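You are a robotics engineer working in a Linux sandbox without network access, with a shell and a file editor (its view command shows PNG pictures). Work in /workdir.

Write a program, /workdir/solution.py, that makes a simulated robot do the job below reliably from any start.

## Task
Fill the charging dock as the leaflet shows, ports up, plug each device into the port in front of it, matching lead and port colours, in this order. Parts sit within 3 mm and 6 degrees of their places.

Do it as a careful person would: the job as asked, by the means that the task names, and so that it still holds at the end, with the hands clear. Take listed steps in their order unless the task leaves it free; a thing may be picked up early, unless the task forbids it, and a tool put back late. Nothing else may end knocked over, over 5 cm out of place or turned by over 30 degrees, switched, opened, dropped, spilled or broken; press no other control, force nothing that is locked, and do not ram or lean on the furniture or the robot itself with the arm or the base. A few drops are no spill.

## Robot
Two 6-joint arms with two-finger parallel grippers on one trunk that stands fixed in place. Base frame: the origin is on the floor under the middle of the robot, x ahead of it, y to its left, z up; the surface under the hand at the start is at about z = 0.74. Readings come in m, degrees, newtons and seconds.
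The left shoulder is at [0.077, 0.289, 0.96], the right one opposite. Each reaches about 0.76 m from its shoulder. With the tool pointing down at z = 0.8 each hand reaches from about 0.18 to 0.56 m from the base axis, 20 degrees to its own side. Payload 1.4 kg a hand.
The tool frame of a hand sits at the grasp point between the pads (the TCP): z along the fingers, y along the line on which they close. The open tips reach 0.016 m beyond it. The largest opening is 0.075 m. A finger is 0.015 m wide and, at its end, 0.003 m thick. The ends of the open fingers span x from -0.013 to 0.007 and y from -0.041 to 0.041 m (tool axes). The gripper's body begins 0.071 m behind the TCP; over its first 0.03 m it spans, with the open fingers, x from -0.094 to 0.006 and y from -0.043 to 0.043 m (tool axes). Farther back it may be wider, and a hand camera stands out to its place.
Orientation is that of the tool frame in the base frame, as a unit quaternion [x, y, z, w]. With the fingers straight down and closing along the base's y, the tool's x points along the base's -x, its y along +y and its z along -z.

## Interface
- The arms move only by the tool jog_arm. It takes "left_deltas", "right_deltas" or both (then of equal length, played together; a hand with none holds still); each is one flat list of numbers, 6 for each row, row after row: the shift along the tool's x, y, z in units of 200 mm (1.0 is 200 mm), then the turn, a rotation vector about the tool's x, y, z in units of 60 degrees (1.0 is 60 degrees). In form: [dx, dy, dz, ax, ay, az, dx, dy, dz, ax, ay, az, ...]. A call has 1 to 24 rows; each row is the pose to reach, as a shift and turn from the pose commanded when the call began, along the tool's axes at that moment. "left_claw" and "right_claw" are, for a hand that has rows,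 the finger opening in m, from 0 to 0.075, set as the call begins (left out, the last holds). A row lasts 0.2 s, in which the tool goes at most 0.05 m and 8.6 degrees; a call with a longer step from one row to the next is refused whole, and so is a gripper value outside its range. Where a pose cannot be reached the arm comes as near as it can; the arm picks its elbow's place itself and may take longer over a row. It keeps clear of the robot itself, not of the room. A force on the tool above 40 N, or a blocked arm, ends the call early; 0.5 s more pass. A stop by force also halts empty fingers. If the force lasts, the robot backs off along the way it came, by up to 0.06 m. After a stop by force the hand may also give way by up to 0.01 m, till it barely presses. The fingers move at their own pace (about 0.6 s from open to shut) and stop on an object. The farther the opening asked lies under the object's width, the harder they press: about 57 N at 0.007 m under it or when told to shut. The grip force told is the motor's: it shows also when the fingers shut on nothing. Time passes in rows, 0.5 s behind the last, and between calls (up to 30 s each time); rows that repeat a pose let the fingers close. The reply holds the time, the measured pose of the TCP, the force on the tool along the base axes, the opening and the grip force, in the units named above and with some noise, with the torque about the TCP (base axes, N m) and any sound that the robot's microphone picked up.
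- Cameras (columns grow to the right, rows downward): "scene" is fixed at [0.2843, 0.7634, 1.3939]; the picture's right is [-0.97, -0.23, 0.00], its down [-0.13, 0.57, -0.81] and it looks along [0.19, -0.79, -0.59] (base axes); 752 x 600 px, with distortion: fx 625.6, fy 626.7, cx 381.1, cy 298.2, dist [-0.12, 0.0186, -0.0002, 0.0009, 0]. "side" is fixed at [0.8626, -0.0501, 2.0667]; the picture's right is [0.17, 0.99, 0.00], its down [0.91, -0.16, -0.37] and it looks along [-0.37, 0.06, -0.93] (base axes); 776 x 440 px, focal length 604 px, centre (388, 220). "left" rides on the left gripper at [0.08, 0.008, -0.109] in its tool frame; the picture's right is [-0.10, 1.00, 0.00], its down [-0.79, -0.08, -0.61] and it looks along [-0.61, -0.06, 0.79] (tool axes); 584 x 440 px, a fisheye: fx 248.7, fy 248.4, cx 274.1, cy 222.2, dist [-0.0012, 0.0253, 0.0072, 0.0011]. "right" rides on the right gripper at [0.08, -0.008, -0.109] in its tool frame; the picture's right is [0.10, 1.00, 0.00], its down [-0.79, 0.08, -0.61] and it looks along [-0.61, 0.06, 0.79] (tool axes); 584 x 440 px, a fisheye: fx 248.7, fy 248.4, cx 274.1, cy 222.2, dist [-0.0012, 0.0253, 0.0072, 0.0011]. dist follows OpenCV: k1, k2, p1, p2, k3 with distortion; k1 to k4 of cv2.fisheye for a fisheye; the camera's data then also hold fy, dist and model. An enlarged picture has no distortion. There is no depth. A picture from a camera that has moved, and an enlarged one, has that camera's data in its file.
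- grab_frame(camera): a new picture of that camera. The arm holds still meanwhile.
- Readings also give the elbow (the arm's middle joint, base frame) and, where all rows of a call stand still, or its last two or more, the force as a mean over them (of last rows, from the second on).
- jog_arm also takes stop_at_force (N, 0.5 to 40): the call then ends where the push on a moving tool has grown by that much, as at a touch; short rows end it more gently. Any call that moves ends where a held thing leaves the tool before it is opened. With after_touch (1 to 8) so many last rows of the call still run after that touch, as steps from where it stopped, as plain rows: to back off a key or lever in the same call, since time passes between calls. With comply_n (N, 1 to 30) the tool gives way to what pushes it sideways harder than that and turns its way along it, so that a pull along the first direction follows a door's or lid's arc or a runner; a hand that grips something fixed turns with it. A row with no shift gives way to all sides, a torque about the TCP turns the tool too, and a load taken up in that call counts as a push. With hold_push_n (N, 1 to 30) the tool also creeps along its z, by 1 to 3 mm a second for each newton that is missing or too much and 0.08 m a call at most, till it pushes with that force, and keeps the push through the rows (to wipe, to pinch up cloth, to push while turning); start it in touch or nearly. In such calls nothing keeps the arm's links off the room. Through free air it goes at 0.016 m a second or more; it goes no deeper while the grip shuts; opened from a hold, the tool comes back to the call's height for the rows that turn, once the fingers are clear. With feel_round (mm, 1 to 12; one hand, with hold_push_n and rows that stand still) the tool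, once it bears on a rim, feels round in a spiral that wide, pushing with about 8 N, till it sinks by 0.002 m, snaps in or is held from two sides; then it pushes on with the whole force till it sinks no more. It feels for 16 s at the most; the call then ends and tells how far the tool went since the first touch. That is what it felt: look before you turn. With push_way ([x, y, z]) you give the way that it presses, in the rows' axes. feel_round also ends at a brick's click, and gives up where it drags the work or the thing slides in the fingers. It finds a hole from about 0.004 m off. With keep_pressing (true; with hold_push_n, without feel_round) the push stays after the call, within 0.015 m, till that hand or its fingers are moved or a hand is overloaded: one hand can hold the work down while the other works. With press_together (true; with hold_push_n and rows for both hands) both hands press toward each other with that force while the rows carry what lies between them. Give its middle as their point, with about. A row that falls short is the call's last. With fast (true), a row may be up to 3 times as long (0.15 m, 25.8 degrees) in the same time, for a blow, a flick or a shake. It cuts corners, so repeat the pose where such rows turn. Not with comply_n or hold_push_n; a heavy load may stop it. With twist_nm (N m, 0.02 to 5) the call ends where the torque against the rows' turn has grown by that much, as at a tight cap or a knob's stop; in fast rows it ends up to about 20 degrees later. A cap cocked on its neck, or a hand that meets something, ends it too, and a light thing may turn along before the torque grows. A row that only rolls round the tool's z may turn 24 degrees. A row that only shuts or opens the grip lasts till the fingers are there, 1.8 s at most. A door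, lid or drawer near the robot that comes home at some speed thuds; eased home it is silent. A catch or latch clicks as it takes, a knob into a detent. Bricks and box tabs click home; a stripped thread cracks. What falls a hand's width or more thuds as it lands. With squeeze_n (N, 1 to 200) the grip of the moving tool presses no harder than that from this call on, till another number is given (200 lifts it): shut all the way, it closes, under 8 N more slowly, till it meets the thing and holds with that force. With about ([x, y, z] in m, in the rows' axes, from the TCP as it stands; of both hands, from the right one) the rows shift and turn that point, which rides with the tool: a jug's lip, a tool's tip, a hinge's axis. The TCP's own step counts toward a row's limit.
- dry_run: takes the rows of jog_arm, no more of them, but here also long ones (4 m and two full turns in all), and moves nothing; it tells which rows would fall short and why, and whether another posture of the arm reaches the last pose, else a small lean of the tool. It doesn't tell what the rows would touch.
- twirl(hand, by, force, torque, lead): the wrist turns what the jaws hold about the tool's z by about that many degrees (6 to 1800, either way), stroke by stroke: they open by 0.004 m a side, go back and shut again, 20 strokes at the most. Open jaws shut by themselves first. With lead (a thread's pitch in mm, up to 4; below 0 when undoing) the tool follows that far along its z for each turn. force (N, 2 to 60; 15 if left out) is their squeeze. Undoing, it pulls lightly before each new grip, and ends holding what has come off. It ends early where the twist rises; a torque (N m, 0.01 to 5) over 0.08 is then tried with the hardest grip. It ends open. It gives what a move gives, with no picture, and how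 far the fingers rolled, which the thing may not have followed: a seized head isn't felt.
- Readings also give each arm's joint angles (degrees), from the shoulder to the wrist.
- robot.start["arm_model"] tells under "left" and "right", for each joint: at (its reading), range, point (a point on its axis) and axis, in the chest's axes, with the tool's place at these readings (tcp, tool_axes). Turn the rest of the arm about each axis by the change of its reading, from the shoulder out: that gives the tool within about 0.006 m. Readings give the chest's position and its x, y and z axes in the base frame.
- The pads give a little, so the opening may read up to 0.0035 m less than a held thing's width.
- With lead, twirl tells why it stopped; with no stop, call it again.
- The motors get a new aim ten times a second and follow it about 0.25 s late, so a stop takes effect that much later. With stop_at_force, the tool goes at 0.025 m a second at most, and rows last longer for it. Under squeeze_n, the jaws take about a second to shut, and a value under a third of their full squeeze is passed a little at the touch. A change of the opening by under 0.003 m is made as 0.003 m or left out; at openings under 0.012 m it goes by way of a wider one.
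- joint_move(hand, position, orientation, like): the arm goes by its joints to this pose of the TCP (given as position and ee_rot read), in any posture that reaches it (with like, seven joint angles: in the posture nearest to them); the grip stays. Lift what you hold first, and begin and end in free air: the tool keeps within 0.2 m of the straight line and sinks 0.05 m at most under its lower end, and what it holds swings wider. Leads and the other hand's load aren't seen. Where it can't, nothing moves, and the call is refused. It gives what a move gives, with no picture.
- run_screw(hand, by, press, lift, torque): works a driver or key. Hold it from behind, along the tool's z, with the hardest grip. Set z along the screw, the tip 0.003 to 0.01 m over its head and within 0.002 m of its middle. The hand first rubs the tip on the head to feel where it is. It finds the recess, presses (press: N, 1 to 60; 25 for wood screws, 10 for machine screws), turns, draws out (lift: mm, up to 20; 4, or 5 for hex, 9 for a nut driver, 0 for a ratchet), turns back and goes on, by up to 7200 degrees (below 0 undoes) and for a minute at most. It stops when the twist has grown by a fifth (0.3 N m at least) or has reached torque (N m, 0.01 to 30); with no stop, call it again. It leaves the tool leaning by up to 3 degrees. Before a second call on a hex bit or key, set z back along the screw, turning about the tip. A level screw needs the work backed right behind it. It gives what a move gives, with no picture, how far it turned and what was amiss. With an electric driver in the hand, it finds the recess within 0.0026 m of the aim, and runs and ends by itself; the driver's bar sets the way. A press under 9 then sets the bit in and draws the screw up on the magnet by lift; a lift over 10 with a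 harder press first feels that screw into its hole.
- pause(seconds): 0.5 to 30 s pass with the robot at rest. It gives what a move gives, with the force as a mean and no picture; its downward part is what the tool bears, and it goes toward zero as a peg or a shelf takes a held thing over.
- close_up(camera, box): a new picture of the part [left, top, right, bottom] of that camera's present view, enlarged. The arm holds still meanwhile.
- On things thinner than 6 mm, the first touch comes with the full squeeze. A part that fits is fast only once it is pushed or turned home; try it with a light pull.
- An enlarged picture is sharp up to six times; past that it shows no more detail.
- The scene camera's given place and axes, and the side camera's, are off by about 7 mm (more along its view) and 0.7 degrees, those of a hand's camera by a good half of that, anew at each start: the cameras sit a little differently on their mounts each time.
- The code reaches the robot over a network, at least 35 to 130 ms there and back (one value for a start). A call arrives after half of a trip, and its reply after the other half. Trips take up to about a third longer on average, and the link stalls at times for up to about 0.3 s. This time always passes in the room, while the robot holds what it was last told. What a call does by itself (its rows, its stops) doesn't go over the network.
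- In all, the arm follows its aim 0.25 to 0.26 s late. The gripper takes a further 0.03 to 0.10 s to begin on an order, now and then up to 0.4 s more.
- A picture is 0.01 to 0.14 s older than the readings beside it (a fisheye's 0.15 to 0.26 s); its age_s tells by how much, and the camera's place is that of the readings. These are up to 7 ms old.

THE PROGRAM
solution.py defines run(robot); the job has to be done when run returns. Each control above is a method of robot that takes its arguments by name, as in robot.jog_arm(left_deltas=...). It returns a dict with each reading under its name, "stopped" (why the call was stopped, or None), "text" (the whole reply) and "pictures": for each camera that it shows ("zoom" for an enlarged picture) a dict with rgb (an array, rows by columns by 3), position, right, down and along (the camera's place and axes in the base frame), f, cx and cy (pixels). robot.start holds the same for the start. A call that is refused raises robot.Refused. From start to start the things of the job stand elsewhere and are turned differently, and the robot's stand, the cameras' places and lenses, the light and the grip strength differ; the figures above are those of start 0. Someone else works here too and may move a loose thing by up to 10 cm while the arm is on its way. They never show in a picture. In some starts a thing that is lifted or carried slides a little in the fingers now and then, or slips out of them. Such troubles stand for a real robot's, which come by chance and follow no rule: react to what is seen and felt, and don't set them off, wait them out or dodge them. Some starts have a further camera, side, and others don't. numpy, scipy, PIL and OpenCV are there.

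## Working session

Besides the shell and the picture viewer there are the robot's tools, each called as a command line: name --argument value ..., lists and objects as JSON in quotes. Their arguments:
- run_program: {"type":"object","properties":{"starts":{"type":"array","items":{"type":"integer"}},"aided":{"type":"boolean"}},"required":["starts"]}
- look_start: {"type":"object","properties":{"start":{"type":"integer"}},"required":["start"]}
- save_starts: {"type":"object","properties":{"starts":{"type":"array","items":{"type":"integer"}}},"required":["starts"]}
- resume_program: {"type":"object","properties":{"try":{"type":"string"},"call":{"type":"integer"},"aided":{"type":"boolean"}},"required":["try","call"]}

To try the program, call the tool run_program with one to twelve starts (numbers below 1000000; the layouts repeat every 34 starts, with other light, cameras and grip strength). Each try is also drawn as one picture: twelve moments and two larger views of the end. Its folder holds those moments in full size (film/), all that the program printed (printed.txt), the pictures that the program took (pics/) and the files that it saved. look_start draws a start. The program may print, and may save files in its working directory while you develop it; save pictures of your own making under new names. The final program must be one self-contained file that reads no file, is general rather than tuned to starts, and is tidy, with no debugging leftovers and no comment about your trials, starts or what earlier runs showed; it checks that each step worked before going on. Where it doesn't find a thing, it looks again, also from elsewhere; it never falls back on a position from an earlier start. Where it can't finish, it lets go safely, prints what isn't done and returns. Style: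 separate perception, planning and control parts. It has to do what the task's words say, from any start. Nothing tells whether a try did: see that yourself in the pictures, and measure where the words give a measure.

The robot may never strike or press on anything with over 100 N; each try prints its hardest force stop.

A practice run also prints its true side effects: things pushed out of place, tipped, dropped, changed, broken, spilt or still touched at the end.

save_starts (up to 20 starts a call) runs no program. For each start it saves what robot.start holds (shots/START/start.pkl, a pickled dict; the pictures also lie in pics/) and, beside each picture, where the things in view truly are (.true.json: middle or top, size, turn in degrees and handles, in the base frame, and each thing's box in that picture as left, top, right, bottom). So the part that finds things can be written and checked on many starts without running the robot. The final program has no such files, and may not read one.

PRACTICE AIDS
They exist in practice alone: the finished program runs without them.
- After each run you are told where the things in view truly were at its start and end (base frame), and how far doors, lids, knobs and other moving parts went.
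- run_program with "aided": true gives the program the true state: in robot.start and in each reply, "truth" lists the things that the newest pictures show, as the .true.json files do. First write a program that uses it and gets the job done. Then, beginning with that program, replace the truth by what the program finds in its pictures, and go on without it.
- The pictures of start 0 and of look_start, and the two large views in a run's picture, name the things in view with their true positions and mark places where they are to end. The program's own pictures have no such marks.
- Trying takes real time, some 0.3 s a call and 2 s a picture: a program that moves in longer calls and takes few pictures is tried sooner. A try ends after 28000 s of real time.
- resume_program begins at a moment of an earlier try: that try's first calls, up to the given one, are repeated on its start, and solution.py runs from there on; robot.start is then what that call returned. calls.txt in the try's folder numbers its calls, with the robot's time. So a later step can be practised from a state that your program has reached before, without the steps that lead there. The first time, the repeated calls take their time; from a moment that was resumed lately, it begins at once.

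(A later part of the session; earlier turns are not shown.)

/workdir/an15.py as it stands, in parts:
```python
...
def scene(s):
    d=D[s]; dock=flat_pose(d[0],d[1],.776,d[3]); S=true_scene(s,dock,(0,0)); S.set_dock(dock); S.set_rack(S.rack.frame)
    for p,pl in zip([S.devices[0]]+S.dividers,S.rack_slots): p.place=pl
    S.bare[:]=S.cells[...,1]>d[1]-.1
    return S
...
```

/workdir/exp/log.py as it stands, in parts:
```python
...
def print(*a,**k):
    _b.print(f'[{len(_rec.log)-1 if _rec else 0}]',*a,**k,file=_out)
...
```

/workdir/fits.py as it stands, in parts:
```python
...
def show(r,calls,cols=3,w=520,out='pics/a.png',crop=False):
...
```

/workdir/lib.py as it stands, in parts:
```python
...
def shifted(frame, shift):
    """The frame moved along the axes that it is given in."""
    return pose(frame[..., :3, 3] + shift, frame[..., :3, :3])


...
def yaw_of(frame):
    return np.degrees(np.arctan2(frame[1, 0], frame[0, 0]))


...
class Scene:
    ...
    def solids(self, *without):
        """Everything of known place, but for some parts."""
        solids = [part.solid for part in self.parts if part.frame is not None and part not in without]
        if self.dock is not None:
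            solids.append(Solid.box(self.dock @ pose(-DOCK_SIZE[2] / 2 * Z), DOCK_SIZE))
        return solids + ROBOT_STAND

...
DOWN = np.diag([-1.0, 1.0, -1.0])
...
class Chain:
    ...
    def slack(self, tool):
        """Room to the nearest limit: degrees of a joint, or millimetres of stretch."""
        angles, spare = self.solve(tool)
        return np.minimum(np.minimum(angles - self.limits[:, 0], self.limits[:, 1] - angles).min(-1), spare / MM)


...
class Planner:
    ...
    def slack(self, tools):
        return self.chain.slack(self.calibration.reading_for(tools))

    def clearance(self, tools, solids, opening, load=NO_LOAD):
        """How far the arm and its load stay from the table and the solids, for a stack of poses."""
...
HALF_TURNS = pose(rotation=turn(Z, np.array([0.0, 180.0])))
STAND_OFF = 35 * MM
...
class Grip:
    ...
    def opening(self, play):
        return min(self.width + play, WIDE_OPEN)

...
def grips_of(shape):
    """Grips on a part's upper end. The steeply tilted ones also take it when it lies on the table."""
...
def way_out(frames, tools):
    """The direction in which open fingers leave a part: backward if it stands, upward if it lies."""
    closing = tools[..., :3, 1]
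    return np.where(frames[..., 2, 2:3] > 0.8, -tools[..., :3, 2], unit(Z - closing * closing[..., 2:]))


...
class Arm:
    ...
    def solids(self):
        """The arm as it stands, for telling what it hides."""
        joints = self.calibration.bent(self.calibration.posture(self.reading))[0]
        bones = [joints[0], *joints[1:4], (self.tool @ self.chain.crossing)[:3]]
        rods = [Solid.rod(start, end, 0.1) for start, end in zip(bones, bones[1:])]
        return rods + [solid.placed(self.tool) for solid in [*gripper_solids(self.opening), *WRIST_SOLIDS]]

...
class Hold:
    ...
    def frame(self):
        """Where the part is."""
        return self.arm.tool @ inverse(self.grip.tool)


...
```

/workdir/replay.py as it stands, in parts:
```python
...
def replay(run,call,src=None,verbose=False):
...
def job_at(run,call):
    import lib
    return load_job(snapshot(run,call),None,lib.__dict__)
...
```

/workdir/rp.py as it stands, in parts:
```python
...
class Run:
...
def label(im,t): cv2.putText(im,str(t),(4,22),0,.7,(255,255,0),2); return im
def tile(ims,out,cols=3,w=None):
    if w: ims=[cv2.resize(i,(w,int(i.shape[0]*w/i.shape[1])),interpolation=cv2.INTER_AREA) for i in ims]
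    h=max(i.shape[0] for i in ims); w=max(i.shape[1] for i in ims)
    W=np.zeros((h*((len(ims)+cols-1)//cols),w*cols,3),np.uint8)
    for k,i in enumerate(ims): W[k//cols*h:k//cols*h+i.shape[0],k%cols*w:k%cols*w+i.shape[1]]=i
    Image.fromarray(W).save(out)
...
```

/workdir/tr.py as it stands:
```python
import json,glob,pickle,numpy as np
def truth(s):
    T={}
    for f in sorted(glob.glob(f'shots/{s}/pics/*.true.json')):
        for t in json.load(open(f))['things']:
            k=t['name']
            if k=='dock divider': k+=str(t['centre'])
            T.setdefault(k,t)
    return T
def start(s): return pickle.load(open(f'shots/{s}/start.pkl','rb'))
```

```bash
cd /workdir && ls && cat rp.py fits.py replay.py sm.py && ls runs 2>/dev/null | tail -30
```

```text
an1.py
an10.py
an11.py
an12.py
an13.py
an14.py
an15.py
an16.py
an17.py
an18.py
an2.py
an3.py
an4.py
an5.py
an6.py
an7.py
an8.py
an9.py
build.py
cal.pkl
cal2.pkl
cam.py
docks.pkl
exp
fits.py
lib.py
lib_old.py
mont.py
pics
replay.py
rp.py
runs
shots
sm.py
snaps
solution.py
src
src_old
start0
tr.py
import pickle,glob,json,numpy as np,cv2
from PIL import Image
import lib
np.set_printoptions(linewidth=200,suppress=True,precision=2)
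U=np.r_[[1000]*3,[57.3]*3]; lib.U=U
class Run:
    def __init__(s,d):
        s.d=d=d if '/' in d else glob.glob(f'runs/{d}')[0]
        s.log,s.notes,s.views=pickle.load(open(f'{d}/log.pkl','rb'))
        fs=sorted((f for f in glob.glob(f'{d}/pics/*.png') if not f.split('/')[-1].startswith('000_')),key=lambda f:int(f.split('/')[-1].split('_')[0]))
        ks=[k for k,l in enumerate(s.log) if k and l[2].get('pictures')]
        s.files=dict(zip(ks[::-1],fs[::-1])); s.seed=int(d.split('start')[-1].split('_')[0])
    def rgb(s,i): return np.array(Image.open(s.files[i]).convert('RGB'))
    def view(s,i):
        p=dict(list(s.log[i][2]['pictures'].values())[0]); p['rgb']=s.rgb(i)
        f,t,b=s.views[i]; v=lib.View(p,t); v.frame=f; v.blockers=[lib.Solid(*x) for x in b]; v.call=i; return v
    def tagged(s,*t): return [n for n in s.notes if n[:len(t)]==t]
def draw(v,pts,col=(0,255,0),im=None,r=0,k=1):
    if im is None: im=cv2.resize(v.rgb,None,fx=k,fy=k,interpolation=cv2.INTER_CUBIC) if k!=1 else v.rgb.copy()
    for u in (v.project(pts)+.5)*k-.5:
        if abs(u).max()<5000: cv2.circle(im,tuple(int(round(x*8)) for x in u),int(r*8)+6,col,-1,cv2.LINE_AA,3)
    return im
def label(im,t): cv2.putText(im,str(t),(4,22),0,.7,(255,255,0),2); return im
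def tile(ims,out,cols=3,w=None):
    if w: ims=[cv2.resize(i,(w,int(i.shape[0]*w/i.shape[1])),interpolation=cv2.INTER_AREA) for i in ims]
    h=max(i.shape[0] for i in ims); w=max(i.shape[1] for i in ims)
    W=np.zeros((h*((len(ims)+cols-1)//cols),w*cols,3),np.uint8)
    for k,i in enumerate(ims): W[k//cols*h:k//cols*h+i.shape[0],k%cols*w:k%cols*w+i.shape[1]]=i
    Image.fromarray(W).save(out)
def true_scene(seed,dock,off):
    from tr import truth
    from lib import Scene,flat_pose,inverse,RACK_SLOTS,resting,LYING,turn,Y
    S=Scene(); S.dock=dock; T=truth(seed)
    def fr(t): return flat_pose(t['centre'][0]+off[0],t['centre'][1]+off[1],t['foot_top_z'][0],t['yaw']+90)
    for p,n in zip(S.devices,('small phone','big battery pack','slim battery pack','pocket speaker')):
        if n in T: p.frame=fr(T[n])
    S.rack.frame=S.devices[0].frame@inverse(RACK_SLOTS[0])
    for p,F in zip(S.dividers,RACK_SLOTS[1:]): p.frame=S.rack.frame@F
    for p in S.wide_plugs+S.narrow_plugs:
        t=T.get(p.shape.name)
        if t: p.frame=resting(p.shape,LYING[1],np.array(t['centre'])+(*off,0),t['yaw']-90)@lib.pose((0,0,p.shape.body.centre[2]-p.shape.size[2]/2))
    return S
OFF={3:(.004,-.0046),5:(-.0038,.009),10:(0,-.013),13:(.009,-.002),14:(-.003,.0045),26:(.013,-.0087)}
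import sys
from rp import *
from lib import *
SH={s.name:s for s in (DIVIDER,RACK,*DEVICES,*WIDE_PLUGS,*NARROW_PLUGS)}
def show(r,calls,cols=3,w=520,out='pics/a.png',crop=False):
    ims=[]
    for c in calls:
        v=r.view(c); im=v.rgb.copy(); P=None
        for n in r.notes:
            if n[0]=='fit' and n[1]==c:
                P=apply(n[3],shape_edges(SH[n[2]],v,n[3]).points); draw(v,P,im=im)
        for n in r.tagged('dock'): draw(v,apply(n[1],DOCK_EDGES.points),(255,0,255),im=im)
        ims.append(label(im,c))
    tile(ims,out,cols,w)
if __name__=='__main__':
    r=Run(sys.argv[1]); show(r,[int(x) for x in sys.argv[4:]],int(sys.argv[2]),int(sys.argv[3]))
"""replay(run, call) -> (job, globals): runs the try's own program against its log up to and including a call."""
import sys,glob,pickle,os,numpy as np,types,tempfile
from PIL import Image
exec(open('/workdir/exp/snap.py').read())
class Stop(BaseException): pass
def replay(run,call,src=None,verbose=False):
    d=os.path.abspath(glob.glob(f'/workdir/runs/{run}')[0]); log=pickle.load(open(f'{d}/log.pkl','rb'))[0]
    fs=sorted((f for f in glob.glob(f'{d}/pics/*.png') if not f.split('/')[-1].startswith('000_')),key=lambda f:int(f.split('/')[-1].split('_')[0]))
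    ks=[k for k,l in enumerate(log) if k and l[2].get('pictures')]
    files=dict(zip(ks[::-1],fs[::-1])); rd=lambda f:np.array(Image.open(f).convert('RGB'))
    class Robot:
        class Refused(Exception): pass
        def __init__(s):
            s.k=0; s.start=dict(log[0][2])
            s.start['pictures']={n:dict(p,rgb=rd(f'{d}/pics/000_{n}.png')) for n,p in s.start['pictures'].items() if os.path.exists(f'{d}/pics/000_{n}.png')}
        def __getattr__(s,name):
            def f(**kw):
                s.k+=1
                if s.k>call or s.k>=len(log): raise Stop
                n,a,r=log[s.k]
                if n!=name: print('DIVERGED at',s.k,n,name); raise Stop
                if 'refused' in r: raise s.Refused(r['refused'])
                return dict(r,pictures={c:dict(p,rgb=rd(files[s.k])) for c,p in r['pictures'].items()})
            return f
    m=types.ModuleType('rerun'); sys.modules['rerun']=m; g=m.__dict__
    exec(compile(open(src or f'{d}/solution.py').read(),'solution.py','exec'),g)
    cwd=os.getcwd(); os.chdir(tempfile.mkdtemp()); so=sys.stdout
    if not verbose: sys.stdout=open(os.devnull,'w')
    job=None
    try: g['run'](Robot())
    except Stop as e:
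        tb=e.__traceback__
        while tb:
            for v in tb.tb_frame.f_locals.values():
                if type(v).__name__=='Job': job=v
            tb=tb.tb_next
    finally: os.chdir(cwd); sys.stdout=so
    return job,g
def snapshot(run,call):
    f=f'/workdir/snaps/{run}_{call}.txt'
    if not os.path.exists(f):
        job,g=replay(run,call); os.makedirs('/workdir/snaps',exist_ok=True); open(f,'w').write(dump_job(job,g))
    return open(f).read()
def job_at(run,call):
    import lib
    return load_job(snapshot(run,call),None,lib.__dict__)
if __name__=='__main__':
    run,call,script=sys.argv[1],int(sys.argv[2]),sys.argv[3]
    text=snapshot(run,call)
    open('/workdir/exp/_resume.py','w').write(open('/workdir/exp/snap.py').read()+f'\n_STATE={text!r}\n'+open(script).read()+'\ndef run(robot):\n    job=load_job(_STATE,robot,globals())\n    go(job,robot)\n')
    os.system('python3 /workdir/build.py /workdir/exp/_resume.py /workdir/exp/log.py'); print(len(text))
import sys,re
# compact story of a try: python3 sm.py RUN [from_call] [to_call] [extra words]
run=sys.argv[1]; a=int(sys.argv[2]) if len(sys.argv)>2 else 0; b=int(sys.argv[3]) if len(sys.argv)>3 else 99999; extra=sys.argv[4:]
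out=[]; taps=0
for ln in open(f'runs/{run}/out.txt'):
    m=re.match(r'\[(\d+)\]\s+(\S+)(.*)',ln)
    if not m:
        if 'Error' in ln or 'File' in ln: out.append('\n'+ln.rstrip())
        continue
    c,w,rest=int(m[1]),m[2],re.sub(r'\s+',' ',m[3])
    if not a<=c<=b: continue
    if w in extra or 'all' in extra: out.append(f'\n[{c}] {w}{rest[:130]}')
    elif w=='PICK': out.append(f'\n[{c}] PICK{re.sub(r"(\d)\.\d*(?=[ \]])",r"\1",rest)[:60]}')
    elif w=='PUT': out.append(' PUT'+(' goal' if 'True' in rest else ' relay'))
    elif w=='tap': out.append(' t')
    elif w=='align': out.append(' a')
    elif w=='down': out.append(' d'+rest.replace('[',' ').split()[2])
    elif w=='measure': x=re.search(r'([\d.]+) \d+ ([\d.]+) \[',rest); out.append(f' m{x[1]}/{x[2]}')
    elif w.isupper(): out.append(f'\n[{c}] {w}{rest[:130]}')
print(''.join(out))
008_start32
009_start10
009_start13
009_start14
009_start26
009_start3
009_start5
010_start1
010_start12
010_start26
011_start1
011_start12
011_start26
011_start6
012_start12
013_start12
014_start12
015_start1
015_start12
015_start15
015_start26
015_start6
015_start8
016_start6
017_start1
017_start12
017_start15
017_start26
017_start6
017_start8
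```

View /workdir/start0/pics/000_scene.png

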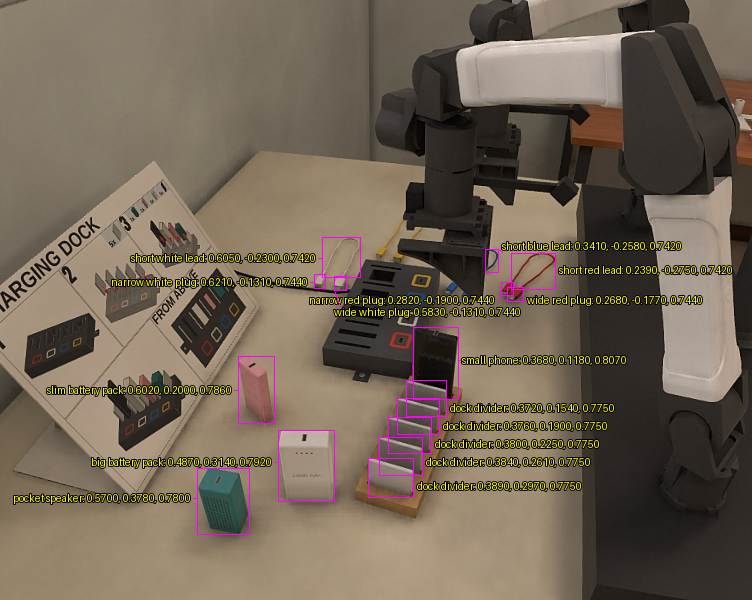

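```bash
cd /workdir && python3 sm.py 017_start1 200 300 && python3 sm.py 017_start1 262 300 all && python3 - <<'E'
from rp import *
r=Run('017_start1')
print([k for k in r.files if k>255])
E
```

```text
 a a a a t t d-2. m0.61/0.88
[217] PICK slim battery pack 10 right [ 11 -30 0] 0.016 m0.7/0.96 PUT goal a a a t d-4.39 m0.51/1.0
[243] PICK big battery pack 5 left [-37 -30 0 ] 0.016 m0.91/0.98 PUT goal a a t t t t d-1.74 m0.9/1.0
[268] PICK phone 5 left [ -3 -20 0 ] 0.016 m0.4/1.0 PUT goal a a a t d-0.58 m0.42/0.73

[262] tap [0.4 0.69] [-0.07 1.6 -2.59 0.37 -0.19 0.16] [ 0.1 -0.5 0.4]
[263] tap [ 0.4 -0.69] [ 0. 1.1 -4.33 0.38 -0.05 0.16] [-3.3 2.1 -0.3]
[264] down [-0.4 0.4 -1.74 -0.01 -0.76 0.17] [ 5. -3.4 -1.9]
[268] anchor 0.55 88 [-0.19 -0.33 -0.54 0.02 0.03 -0.04]
[268] measure big battery pack 0.9 88 1.0 [-0. 0.12 -5.93 -0.14 0.17 -0.34]
[268] PICK phone 5.5 left [ -3.04 -20. 0. ] 0.016
[272] anchor 0.86 184 [-0.52 1.85 -0.34 -0.06 0.19 -0.01]
[272] measure phone 0.4 34 1.0 [ 0. -0.04 -0.02 0.61 -0.2 -0.49]
[275] gripped 9.299999999999999 10.0 [-0.6 -0.9 0.3]
[276] PUT 0.4 True [512.68 90.89 760. ]
[279] anchor 0.54 52 [-0.26 -0.84 -0.31 0.11 -0.18 -0.11]
[280] anchor 0.69 264 [ 0.17 0.41 0.5 -0.04 0.08 0.04]
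[281] anchor 0.85 336 [-0.05 0.13 0.14 -0.01 -0.02 0.01]
[281] gauge phone 3 0.43 92 0.92 [-6.84 -0.8 0.67 -0.27 2.04 0.69]
[281] align [-7.63 2.14 8.58 -0.5 2.15 0.37]
[284] anchor 0.55 61 [ 1.11 0.73 -0.19 0.04 -0.11 0.06]
[284] gauge phone 1 0.71 65 0.91 [-1.76 -0.02 -3.7 0.1 0.42 0.25]
[284] align [-2.64 -1.43 -2.88 0.01 0.4 0.03]
[286] anchor 0.51 54 [ 0.48 0.71 -0.09 -0.02 -0.05 0.1 ]
[286] gauge phone 1 0.63 58 0.91 [-0.11 0.11 0.03 0.09 0.04 0.02]
[286] align [-0.34 -1.24 0.17 -0.01 -0.02 -0.19]
[287] tap [0. 0.] [ 0.24 -0.49 -5.09 0.02 -0.12 -0.03] [-0.4 0.2 -0.1]
[288] down [-1.03 -0.48 -0.58 -0.34 -0.69 -0.1 ] [ 1.8 -1.5 4.1]
[292] anchor 0.59 86 [-1.19 -1.06 -0.1 0.02 -0.07 -0.11]
[292] measure phone 0.42 35 0.73 [ 0.01 0. 0.01 0.04 0.11 -0.1 ]
[293] real 475 cpu 37
[292, 286, 284, 281, 280, 279, 272, 268, 259, 257, 256]
```

```bash
cd /workdir && python3 fits.py 017_start1 3 480 272 279 280 281 286 292 && ls runs/017_start1 runs/017_start1/film && cat runs/017_start1/printed.txt | tail -20; python3 - <<'E'
from tr import truth
for k,v in truth(1).items(): print(k,v)
E
```

```text
runs/017_start1:
calls.txt
film
film.png
log.pkl
out.txt
pics
printed.txt
solution.py

runs/017_start1/film:
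00_0s.png
01_22s.png
02_52s.png
03_73s.png
04_104s.png
05_140s.png
06_177s.png
07_230s.png
08_288s.png
09_341s.png
10_425s.png
11_510s.png
 -0.03] [-0.4  0.2 -0.1]
[288]   down [-1.03 -0.48 -0.58 -0.34 -0.69 -0.1 ] [ 1.8 -1.5  4.1]
[292]    anchor 0.59 86 [-1.19 -1.06 -0.1   0.02 -0.07 -0.11]
[292]   measure phone 0.42 35 0.73 [ 0.01  0.    0.01  0.04  0.11 -0.1 ]
[293] real 475 cpu 37

dock divider[0.443, 0.4, 0.775] {'name': 'dock divider', 'centre': [0.443, 0.4, 0.775], 'size': [0.005, 0.056, 0.06], 'yaw': -94.0, 'tilt': 0, 'foot_top_z': [0.745, 0.805], 'box': [403, 158, 432, 205]}
dock divider[0.44, 0.364, 0.775] {'name': 'dock divider', 'centre': [0.44, 0.364, 0.775], 'size': [0.005, 0.056, 0.06], 'yaw': -94.0, 'tilt': 0, 'foot_top_z': [0.745, 0.805], 'box': [384, 156, 411, 204]}
dock divider[0.438, 0.328, 0.775] {'name': 'dock divider', 'centre': [0.438, 0.328, 0.775], 'size': [0.005, 0.056, 0.06], 'yaw': -94.0, 'tilt': 0, 'foot_top_z': [0.745, 0.805], 'box': [364, 153, 389, 204]}
dock divider[0.436, 0.292, 0.775] {'name': 'dock divider', 'centre': [0.436, 0.292, 0.775], 'size': [0.005, 0.056, 0.06], 'yaw': -94.0, 'tilt': 0, 'foot_top_z': [0.745, 0.805], 'box': [343, 152, 364, 203]}
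dock divider[0.433, 0.256, 0.775] {'name': 'dock divider', 'centre': [0.433, 0.256, 0.775], 'size': [0.005, 0.056, 0.06], 'yaw': -94.0, 'tilt': 0, 'foot_top_z': [0.745, 0.805], 'box': [320, 151, 337, 203]}
small phone {'name': 'small phone', 'centre': [0.431, 0.22, 0.807], 'size': [0.01, 0.059, 0.124], 'yaw': -94.0, 'tilt': 0, 'foot_top_z': [0.745, 0.869], 'box': [296, 149, 318, 237]}
big battery pack {'name': 'big battery pack', 'centre': [0.583, 0.325, 0.792], 'size': [0.026, 0.058, 0.104], 'yaw': 57.0, 'tilt': 0, 'foot_top_z': [0.74, 0.844]}
slim battery pack {'name': 'slim battery pack', 'centre': [0.564, -0.087, 0.786], 'size': [0.017, 0.046, 0.092], 'yaw': 11.0, 'tilt': 0, 'foot_top_z': [0.74, 0.832], 'box': [116, 240, 153, 277]}
pocket speaker {'name': 'pocket speaker', 'centre': [0.407, 0.153, 0.78], 'size': [0.032, 0.04, 0.08], 'yaw': -155.0, 'tilt': 0, 'foot_top_z': [0.74, 0.82], 'box': [228, 137, 269, 193]}
short red lead {'name': 'short red lead', 'centre': [0.326, -0.214, 0.742], 'corners': [[0.377, -0.152, 0.744], [0.343, -0.136, 0.744], [0.285, -0.264, 0.742], [0.311, -0.277, 0.742]], 'top_z': 0.744, 'box': [12, 105, 85, 171]}
wide red plug {'name': 'wide red plug', 'centre': [0.353, -0.116, 0.744], 'size': [0.017, 0.009, 0.035], 'yaw': -26.0, 'tilt': 90, 'foot_top_z': [0.74, 0.749], 'box': [73, 133, 98, 153]}
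narrow red plug {'name': 'narrow red plug', 'centre': [0.386, -0.134, 0.744], 'size': [0.013, 0.008, 0.032], 'yaw': -26.0, 'tilt': 90, 'foot_top_z': [0.74, 0.748], 'box': [75, 154, 97, 169]}
short white lead {'name': 'short white lead', 'centre': [0.621, -0.258, 0.742], 'corners': [[0.68, -0.203, 0.744], [0.648, -0.182, 0.744], [0.573, -0.307, 0.742], [0.595, -0.32, 0.742]], 'top_z': 0.744, 'box': [71, 241, 121, 271]}
wide white plug {'name': 'wide white plug', 'centre': [0.66, -0.164, 0.744], 'size': [0.017, 0.009, 0.035], 'yaw': -33.0, 'tilt': 90, 'foot_top_z': [0.74, 0.749]}
narrow white plug {'name': 'narrow white plug', 'centre': [0.691, -0.186, 0.744], 'size': [0.013, 0.008, 0.032], 'yaw': -34.0, 'tilt': 90, 'foot_top_z': [0.74, 0.748], 'box': [124, 272, 137, 279]}
short blue lead {'name': 'short blue lead', 'centre': [0.542, -0.244, 0.746], 'corners': [[0.585, -0.177, 0.744], [0.549, -0.166, 0.744], [0.506, -0.291, 0.746], [0.545, -0.302, 0.742]], 'top_z': 0.753, 'box': [61, 219, 113, 245]}
```

View /workdir/pics/a.png

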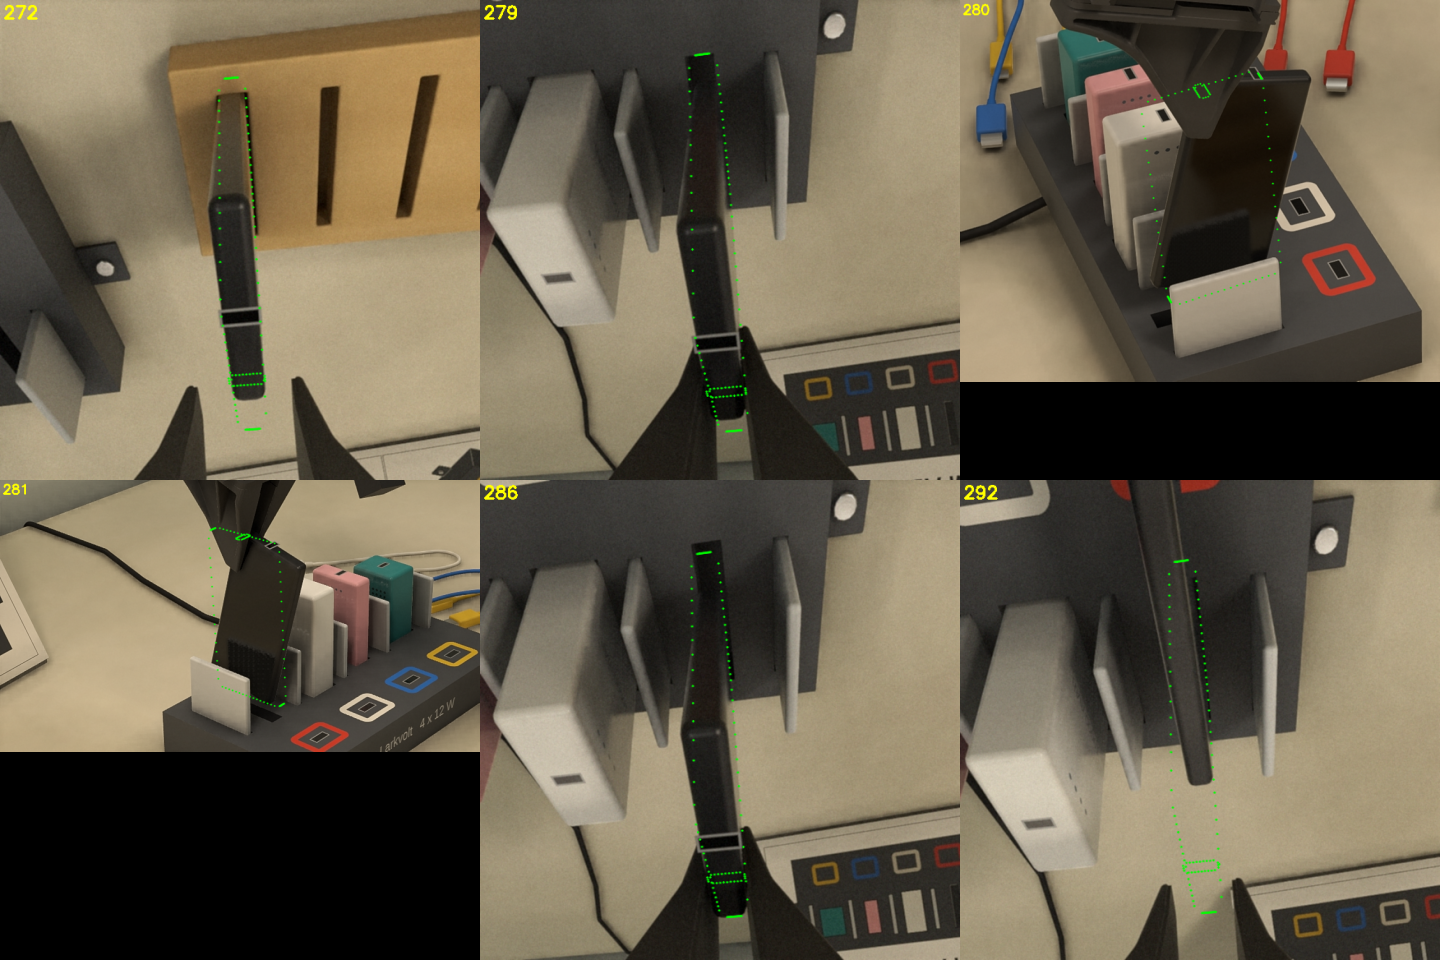

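```bash
cd /workdir && for s in 12 15 26 6 8; do echo "== $s"; python3 sm.py 017_start$s 150 999 find rack | tail -12 | cut -c1-220; done; cat an15.py
```

```text
== 12
[294] find big battery pack [(0.55, True), (0.24, True), (0.23, True)] [[ 0. 0. 1000. ]
[294] SETBACK no way for the speaker
[318] rack 0.77 0.78 [496.25 183.56 739.98] 27.869108162478636
[318] find speaker [(0.77, True)] [[ 0. 0. 1000. ]
[318] find slim battery pack [(0.68, True), (0.68, True)] [[ 0. 0. 1000. ]
[318] find big battery pack [(0.5, True), (0.24, True), (0.23, True)] [[ 0. 0. 1000. ]
[318] SETBACK no way for the speaker
[343] rack 0.8 0.79 [495.69 183.99 739.99] 27.93116641990637
[343] find speaker [(0.77, True)] [[ 0. 0. 1000. ]
[343] find slim battery pack [(0.69, True), (-0.1, True)] [[ 0. 0. 1000. ]
[343] find big battery pack [(0.56, True), (0.27, True), (0.24, True)] [[ 0. 0. 1000. ]
[343] SETBACK no way for the speaker
== 15
[213] find big battery pack [(0.51, True), (0.3, True), (0.3, True)] [[ 0. 0. 1000. ]
[213] SETBACK no way for the divider
[233] rack 0.81 0.62 [564.87 209.93 739.98] -4.520395772712038
[233] find speaker [(0.62, True), (-0.09, True)] [[ 0. 0. 1000. ]
[233] find slim battery pack [(0.72, True), (-0.03, True)] [[ 0. 0. 1000. ]
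[233] find big battery pack [(0.52, True), (0.25, True), (0.25, True)] [[ 0. 0. 1000. ]
[233] SETBACK no way for the divider
[253] rack 0.77 0.64 [564.54 209. 739.97] -4.725629119764234
[253] find speaker [(0.61, True), (0.61, True)] [[ 0. 0. 1000. ]
[253] find slim battery pack [(0.73, True), (0.73, True), (-0.01, True)] [[ 0. 0. 1000. ]
[253] find big battery pack [(0.49, True), (0.3, True), (0.3, True)] [[ 0. 0. 1000. ]
[253] SETBACK no way for the divider
== 26
[247] PICK speaker 6 right [ 90 -20 -0] 0.016 m0.84/1.0 PUT goal a a t d-4.4 m0.76/0.94
[271] PICK slim battery pack 11 left [ -1 -20 0 ] 0.016 m0.57/1.0 PUT relay
[282] SETBACK the left arm was stopped: stopped in row 5 (left hand): the held thing left the tool; the commanded pose is now the measured one PUT relay
[283] SETBACK the slim battery pack slipped out
[304] rack 0.82 0.66 [443. 158.83 739.99] 16.416805847058296
[304] find slim battery pack [(0.68, True), (0.66, False), (0.31, True)] [[ 922.32 -386.43 0. ]
[304] find big battery pack [(0.52, True), (0.52, True), (0.29, True)] [[ 0. 0. 1000. ]
[304] SETBACK no way for the slim battery pack
[324] rack 0.82 0.72 [443.47 158.8 739.99] 15.768063771743783
[324] find slim battery pack [(0.68, True), (0.65, False), (0.35, True)] [[ 916.33 -400.43 0. ]
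[324] find big battery pack [(0.56, True), (0.3, True), (0.27, True)] [[ 0. 0. 1000. ]
[324] SETBACK no way for the slim battery pack
== 6
[193] rack 0.71 0.67 [399.52 80.02 739.99] 7.331755261968119
[193] find speaker [(0.7, True), (-0.05, True)] [[ 0. 0. 1000. ]
[193] find slim battery pack [(0.72, True), (-0.07, True), (-0.09, True)] [[ 0. 0. 1000. ]
[193] find big battery pack [(0.43, True), (0.18, True), (0.18, True)] [[ 0. 0. 1000. ]
[193] find divider [(0.13, False), (0.13, False), (0.12, False)] [[-523.81 -472.04 709.08]
[193] SETBACK the divider is nowhere to be seen
[213] rack 0.69 0.62 [399.65 79.97 739.98] 6.653969074841431
[213] find speaker [(0.66, True), (-0.05, True)] [[ 0. 0. 1000. ]
[213] find slim battery pack [(0.71, True), (0.71, True), (0.1, True)] [[ 0. 0. 1000. ]
[213] find big battery pack [(0.44, True), (0.17, True), (0.14, True)] [[ 0. 0. 1000. ]
[213] find divider [(0.14, True), (0.14, False), (0.12, False)] [[-497.55 -867.43 0. ]
[213] SETBACK the divider is nowhere to be seen
== 8
[248] rack 0.78 0.7 [473.44 200.57 740. ] -24.610845041103776
[248] find speaker [(0.7, True), (-0.06, True)] [[ 0. 0. 1000. ]
[248] find slim battery pack [(0.69, True), (-0.05, True), (-0.07, True)] [[ 0. 0. 1000. ]
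[248] find big battery pack [(0.45, True), (0.16, True), (0.1, True)] [[ 0. 0. 1000. ]
[248] find divider [(0.39, False), (0.35, False), (0.34, False)] [[-978.66 132.47 157.11]
[248] SETBACK no way for the divider
[268] rack 0.74 0.67 [474.73 199.83 739.98] -25.113635602667767
[268] find speaker [(0.49, True), (-0.07, True)] [[ 0. 0. 1000. ]
[268] find slim battery pack [(0.6, True), (0.6, True), (-0.09, True)] [[ 0. 0. 1000. ]
[268] find big battery pack [(0.43, True), (0.43, True), (0.1, True)] [[ 0. 0. 1000. ]
[268] find divider [(0.37, False), (0.35, False), (0.31, False)] [[ 81.38 925.5 -369.9 ]
[268] SETBACK no way for the divider
from rp import *
from lib import *
from tr import *
import time,sys
D=pickle.load(open('docks.pkl','rb'))
def planners(s):
    st=start(s); C=chains_of(st); P=[]
    for h in C:
        K=Calibration(C[h],inverse(C[h].tool)@View(st['pictures'][h]).told); P.append(Planner(C[h],K))
    return P
def scene(s):
    d=D[s]; dock=flat_pose(d[0],d[1],.776,d[3]); S=true_scene(s,dock,(0,0)); S.set_dock(dock); S.set_rack(S.rack.frame)
    for p,pl in zip([S.devices[0]]+S.dividers,S.rack_slots): p.place=pl
    S.bare[:]=S.cells[...,1]>d[1]-.1
    return S
def desc(g):
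    R=g.tool[:3,:3]; return f"{'E' if abs(R[0,1])>.5 else ''}{np.degrees(np.arcsin(-R[2,0]*-1)):.0f}"
def deliver(S,P,part,goals,stops,out):
    for k in range(4):
        it=Itinerary(part,goals,stops(),P,S.solids(part)); c,h,g=it.best_grip()
        if np.isinf(c): return False
        pl,F=it.best_place(h,g); out.append(f"{'LR'[h]}{desc(g)}"); part.frame=F; part.place=pl
        if pl in goals: return True
if __name__=='__main__':
  for s in range(int(sys.argv[1]),34,2):
    t0=time.time(); P=planners(s); S=scene(s); res=[]
    for p in S.wide_plugs+S.narrow_plugs: p.frame=None
    for goal,d in zip(S.slots[::-1],S.dividers[::-1]):
        o=[]; ok=deliver(S,P,d,[goal],lambda:[p for p in S.empty(S.slots+S.rack_slots[1:]) if p is not goal],o); res.append('>'.join(o)+('' if ok else '!FAIL'))
    res.append('|')
    for goal,d in zip(S.pockets[::-1],S.devices[::-1]):
        if d.frame is None: res.append('?'); continue
        o=[]; ok=deliver(S,P,d,[goal],lambda:standing_places(S,d),o); res.append('>'.join(o)+('' if ok else '!FAIL'))
    print(s,np.round(D[s][:2],2),*res,int(time.time()-t0),flush=True)
```

```bash
cd /workdir && python3 - <<'E'
from rp import *
ims=[]
for s in (12,15,26):
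    r=Run(f'017_start{s}')
    f=sorted(glob.glob(r.d+'/film/*'))[-1]
    ims.append(label(np.array(Image.open(f).convert('RGB')),s))
    print(ims[-1].shape)
tile(ims,'pics/a.png',3,560)
E
```

```text
(400, 640, 3)
(400, 640, 3)
(400, 640, 3)
```

View /workdir/pics/a.png

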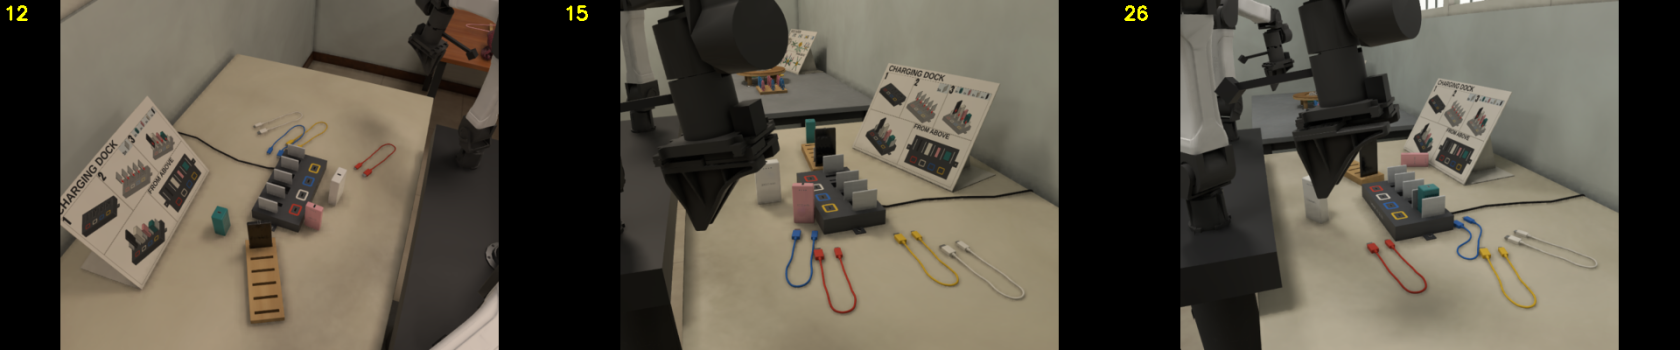

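```bash
cd /workdir && cat exp/snap.py && grep -n "SETBACK" runs/017_start12/out.txt runs/017_start15/out.txt runs/017_start26/out.txt | cut -c1-140 && cat > an19.py <<'E'
from rp import *
from lib import *
import replay,sys
def why(job,part):
    S=job.scene; obst=S.solids(part)
    print(part.shape.name,part.frame[:3,3],yaw_of(part.frame),part.frame[:3,2],part.depth)
    for arm in job.arms:
        P=arm.planner
        for g in grips_of(part.shape):
            for H in HALF_TURNS:
                F=part.frame@H; T=F@g.tool
                poses=np.array([T,shifted(T,(part.depth+.025)*Z),shifted(T,STAND_OFF*way_out(F,T))])
                sl=P.slack(poses)
                if sl.min()>-12:
                    room=P.clearance(poses,obst,g.opening(.007))*1000
                    print(' ',arm.name,Rotation.from_matrix(T[:3,:3]@DOWN).as_euler('ZYX',True).round(),sl.round(),room.round(1))
if __name__=='__main__':
    job=replay.job_at('017_start12',319); why(job,job.scene.devices[3])
    job=replay.job_at('017_start15',234)
    for d in job.scene.dividers:
        if d.place in job.scene.rack_slots: why(job,d)
    print(job.arms[0].chain.limits)
E
time python3 an19.py
```

```text
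import pickle as _pk, io as _io, zlib as _zl, base64 as _b64
def _shapes(g): return {s.name:s for s in (g['DIVIDER'],g['RACK'],*g['DEVICES'],*g['WIDE_PLUGS'],*g['NARROW_PLUGS'])}
def dump_job(job,g):
    class P(_pk.Pickler):
        def persistent_id(s,o):
            n=type(o).__name__
            if n=='_Rec': return ('robot',)
            if n=='Shape': return ('shape',o.name)
            if isinstance(o,type) and g.get(o.__name__) is o: return ('class',o.__name__)
            if o is job.scene.cells: return ('cells',)
            if n=='ndarray' and o.ndim==3 and o.size>300000: return ('zeros',o.shape,o.dtype.str)
            if n=='Generator': return ('rng',)
    f=_io.BytesIO(); P(f,2).dump(job); return _b64.b85encode(_zl.compress(f.getvalue(),9)).decode()
def load_job(text,robot,g):
    class Un(_pk.Unpickler):
        def persistent_load(s,p):
            if p[0]=='robot': return robot
            if p[0]=='shape': return _shapes(g)[p[1]]
            if p[0]=='class': return g[p[1]]
            if p[0]=='cells': return g['Scene']().cells
            if p[0]=='rng': return np.random.default_rng(1)
            return np.zeros(p[1],p[2])
    return Un(_io.BytesIO(_zl.decompress(_b64.b85decode(text)))).load()
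runs/017_start12/out.txt:185:[268] SETBACK no way for the speaker
runs/017_start12/out.txt:193:[294] SETBACK no way for the speaker
runs/017_start12/out.txt:201:[318] SETBACK no way for the speaker
runs/017_start12/out.txt:209:[343] SETBACK no way for the speaker
runs/017_start15/out.txt:128:[192] SETBACK no way for the divider
runs/017_start15/out.txt:136:[213] SETBACK no way for the divider
runs/017_start15/out.txt:144:[233] SETBACK no way for the divider
runs/017_start15/out.txt:152:[253] SETBACK no way for the divider
runs/017_start26/out.txt:205:[282] SETBACK the left arm was stopped: stopped in row 5 (left hand): the held thing left the tool; the command
runs/017_start26/out.txt:207:[283] SETBACK the slim battery pack slipped out
runs/017_start26/out.txt:213:[304] SETBACK no way for the slim battery pack
runs/017_start26/out.txt:219:[324] SETBACK no way for the slim battery pack
speaker [0.66 0.09 0.74] 91.85034223324814 [0. 0. 1.] 0.0
  left [  2. -40.   0.] [11.  7. 26.] [-20.7 -16.4  -1.6]
  left [  2. -53.   0.] [57. 55. 67.] [-17.6 -17.6  -6.4]
  left [  2. -40.   0.] [11.  7. 26.] [-20.7 -16.4  -1.6]
  left [  2. -53.   0.] [57. 55. 67.] [-17.6 -17.6  -6.4]
divider [0.56 0.16 0.74] -4.520395772712038 [-0. -0.  1.] 0.0155
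  left [ -5. -10.   0.] [13.  5. 12.] [-7.8  5.3  3.6]
  left [ -5. -20.   0.] [51. 44. 48.] [-8.9  4.5  2.4]
  left [ -5. -30.   0.] [71. 64. 68.] [-9.1  2.1  2.1]
  left [ -5. -40.   0.] [75. 77. 70.] [-7.8  2.3  4.6]
  left [ -5. -53.   0.] [61. 62. 54.] [-4.1  3.3  7.4]
  left [85. 45. -0.] [30. 25. 23.] [14.9 30.  27.9]
  left [85. 25. -0.] [25. 25. 25.] [21.6 22.5 32. ]
  left [85. 12. -0.] [21. 21. 22.] [22.1 23.6 30.9]
  left [85. -0. -0.] [17. 14. 16.] [20.1 21.9 21.3]
  left [-95.   0.   0.] [ 1. -6. -5.] [-6.  -1.3 -2. ]
  left [ 85. -10.  -0.] [13.  5.  5.] [ 5.6 14.4  7.6]
  left [-95. -10.   0.] [13.  5.  8.] [-3.3 -0.7 -1.3]
  left [ 85. -20.  -0.] [ 1. -7. -9.] [-7.5  7.1 -2.1]
  left [-95. -20.   0.] [23. 14. 18.] [-2.9  2.1  8.3]
  left [-95. -30.   0.] [30. 22. 24.] [-2.7 10.  22.9]
  left [-95. -40.   0.] [33. 26. 26.] [10.4 18.1 32. ]
  left [-95. -53.   0.] [31. 25. 22.] [17.8 29.7 -1.5]
  left [ -5. -10.   0.] [13.  5. 12.] [-7.8  5.3  3.6]
  left [ -5. -20.   0.] [51. 44. 48.] [-8.9  4.5  2.4]
  left [ -5. -30.   0.] [71. 64. 68.] [-9.1  2.1  2.1]
  left [ -5. -40.   0.] [75. 77. 70.] [-7.8  2.3  4.6]
  left [ -5. -53.   0.] [61. 62. 54.] [-4.1  3.3  7.4]
  left [85. 45. -0.] [30. 25. 23.] [14.9 30.  27.9]
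  left [85. 25. -0.] [25. 25. 25.] [21.6 22.5 32. ]
  left [85. 12. -0.] [21. 21. 22.] [22.1 23.6 30.9]
  left [-95.   0.   0.] [ 1. -6. -5.] [-6.  -1.3 -2. ]
  left [85. -0. -0.] [17. 14. 16.] [20.1 21.9 21.3]
  left [-95. -10.   0.] [13.  5.  8.] [-3.3 -0.7 -1.3]
  left [ 85. -10.  -0.] [13.  5.  5.] [ 5.6 14.4  7.6]
  left [-95. -20.   0.] [23. 14. 18.] [-2.9  2.1  8.3]
  left [ 85. -20.  -0.] [ 1. -7. -9.] [-7.5  7.1 -2.1]
  left [-95. -30.   0.] [30. 22. 24.] [-2.7 10.  22.9]
  left [-95. -40.   0.] [33. 26. 26.] [10.4 18.1 32. ]
  left [-95. -53.   0.] [31. 25. 22.] [17.8 29.7 -1.5]
  right [ 85. -53.  -0.] [-2. -6. 12.] [-3.2 -2.  -1.1]
  right [ 85. -53.  -0.] [-2. -6. 12.] [-3.2 -2.  -1.1]
[[-148.  173.]
 [ -88.  118.]
 [   2.  175.]
 [ -88.   88.]
 [   2.  178.]
 [-118.  118.]]
real	2m32.176s
user	2m35.501s
sys	0m0.918s
```

```bash
cd /workdir && grep -h "measure slim\|gauge slim\|measure phone\|gauge phone\|measure speaker" runs/017_start{1,26}/out.txt | cut -c1-120; python3 - <<'E'
from fits import *
r=Run('017_start1'); cs=[n[1] for n in r.notes if n[0]=='fit' and n[2].startswith('slim')]; print(cs)
show(r,[cs[0],cs[1],cs[-1]],3,480)
E
```

```text
[192]   measure speaker 0.94 89 0.62 [ 1.78  1.01 -1.09 -0.11  0.34  3.2 ]
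[217]   measure speaker 0.61 61 0.88 [-0.08  0.06  2.73 -1.74  2.63  1.89]
[222]   measure slim battery pack 0.7 60 0.96 [-1.25 -1.23 -1.12 -0.05  0.03  0.5 ]
[231]   gauge slim battery pack 2 0.7 91 0.96 [ 0.22  0.43  1.01 -0.16 -0.23 -0.1 ]
[234]   gauge slim battery pack 1 0.73 41 0.98 [-0.35 -0.26 -0.09 -0.1   0.28 -0.1 ]
[237]   gauge slim battery pack 1 0.7 38 0.92 [-0.02 -0.17 -0.01 -0.06  0.   -0.18]
[243]   measure slim battery pack 0.51 44 1.0 [-0.14  0.22  1.85  4.95  0.61 -1.14]
[272]   measure phone 0.4 34 1.0 [ 0.   -0.04 -0.02  0.61 -0.2  -0.49]
[281]   gauge phone 3 0.43 92 0.92 [-6.84 -0.8   0.67 -0.27  2.04  0.69]
[284]   gauge phone 1 0.71 65 0.91 [-1.76 -0.02 -3.7   0.1   0.42  0.25]
[286]   gauge phone 1 0.63 58 0.91 [-0.11  0.11  0.03  0.09  0.04  0.02]
[292]   measure phone 0.42 35 0.73 [ 0.01  0.    0.01  0.04  0.11 -0.1 ]
[231]   measure speaker 0.87 104 1.0 [ 0.41  0.28  0.92 -0.17 -0.18 -2.17]
[247]   measure speaker 0.85 102 1.0 [-0.16 -0.63 -1.43 -0.06 -0.43  0.41]
[253]   measure speaker 0.84 101 1.0 [ 2.85 -0.1  -0.33  0.03  0.24 -0.1 ]
[271]   measure speaker 0.76 73 0.94 [-0.28  0.05 -6.93 -0.42  2.2  -0.29]
[276]   measure slim battery pack 0.57 69 1.0 [-1.46 -3.42  0.03 -0.84  0.14  0.43]
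[222, 230, 231, 234, 237, 243]
```

View /workdir/pics/a.png

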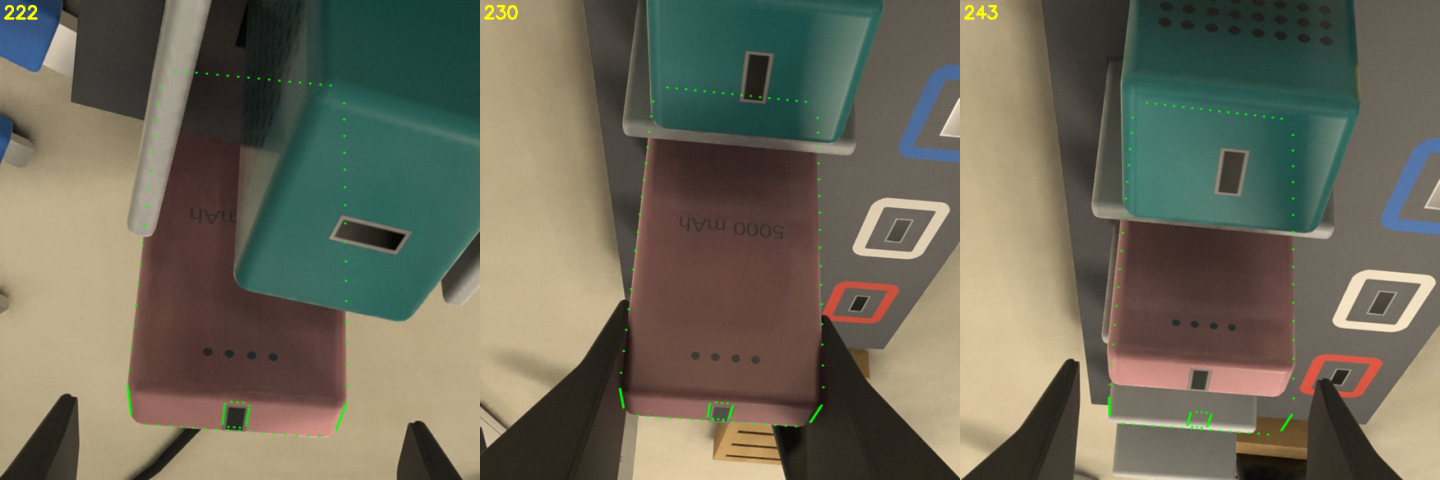

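```bash
cd /workdir && ls runs | tr '\n' ' '; ls exp; for d in runs/00[3-8]*; do echo $d $(ls $d/pics | wc -l) $(tail -1 $d/calls.txt | cut -c1-60); done; cat an14.py
```

```text
003_start23 004_start7 005_start7 006_start0 006_start1 006_start21 006_start4 007_start0 007_start16 007_start2 007_start25 007_start33 007_start9 008_start11 008_start29 008_start32 009_start10 009_start13 009_start14 009_start26 009_start3 009_start5 010_start1 010_start12 010_start26 011_start1 011_start12 011_start26 011_start6 012_start12 013_start12 014_start12 015_start1 015_start12 015_start15 015_start26 015_start6 015_start8 016_start6 017_start1 017_start12 017_start15 017_start26 017_start6 017_start8 _resume.py
e1.py
e2.py
e2m.py
e3.py
e3m.py
e4.py
log.py
r1.py
r2.py
r3.py
r4.py
snap.py
runs/003_start23 8
runs/004_start7 22 7 0.5 s close_up
runs/005_start7 28 65 48.7 s dry_run
runs/006_start0 120 112 134.4 s jog_arm
runs/006_start1 120 112 129.3 s jog_arm
runs/006_start21 120 112 128.6 s jog_arm
runs/006_start4 120 112 127.0 s jog_arm
runs/007_start0 106 164 234.6 s jog_arm
runs/007_start16 102 160 222.1 s jog_arm
runs/007_start2 104 162 221.3 s jog_arm
runs/007_start25 100 158 217.2 s jog_arm
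runs/007_start33 104 162 217.1 s jog_arm
runs/007_start9 104 162 211.8 s jog_arm
runs/008_start11 82 95 127.6 s close_up
runs/008_start29 82 92 131.7 s close_up
runs/008_start32 70 83 116.7 s jog_arm
from rp import *
from lib import *
import time,sys
ims=[]
for s in (3,5,10,13,14,26):
    r=Run(f'009_start{s}'); T=true_scene(s,r.tagged('dock')[0][1],OFF[s])
    V=[r.view(n[2]) for n in r.tagged('zoom','right')[:6]]
    so=T.solids(*T.wide_plugs,*T.narrow_plugs); show=r.view(r.tagged('fixedzoom','side')[0][2]); im=cv2.resize(show.rgb,None,fx=2,fy=2); pts=[]
    for k in range(4):
        t0=time.time(); ring=[Solid.box(T.dock@pose((PORT_X,BAY_Y[k],0)),(.03,.036,.001))]
        E=[Evidence(v,COLOURS[k],so,ring+[T.devices[1].shape.solid(T.devices[1].frame)]*(k==1)) for v in V]
        for part in (T.wide_plugs[k],T.narrow_plugs[k]):
            f=search(part.shape,E,(.17,-.62,TABLE_Z+.003),(.8,.1,TABLE_Z+.02),LYING[1:],True,3)
            d=lambda F:np.round(((F-part.frame)[:3,3])*1000).astype(int) if part.frame is not None else np.round(F[:3,3]*1000).astype(int)
            print(s,part.shape.name,*[(round(x[0],2),int(x[2]),d(x[1]).tolist()) for x in f[:4]])
            if f: P=apply(f[0][1],lattice((-.0045,),(-.008,.008),np.linspace(.009,.034,5))*(1,part.shape.size[1]/.0168,1)); draw(show,np.vstack([P,f[0][1][:3,3]]),(0,255,0) if 'wide' in part.shape.name else (255,0,255),im,k=2); pts.append(P)
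        if k==3: print(time.time()-t0)
    p=show.project(np.vstack(pts))*2; a=np.maximum(np.median(p,0)-250,0).astype(int); ims.append(im[a[1]:a[1]+500,a[0]:a[0]+500])
tile(ims,'pics/a.png',3)tail: cannot open 'runs/003_start23/calls.txt' for reading: No such file or directory
```

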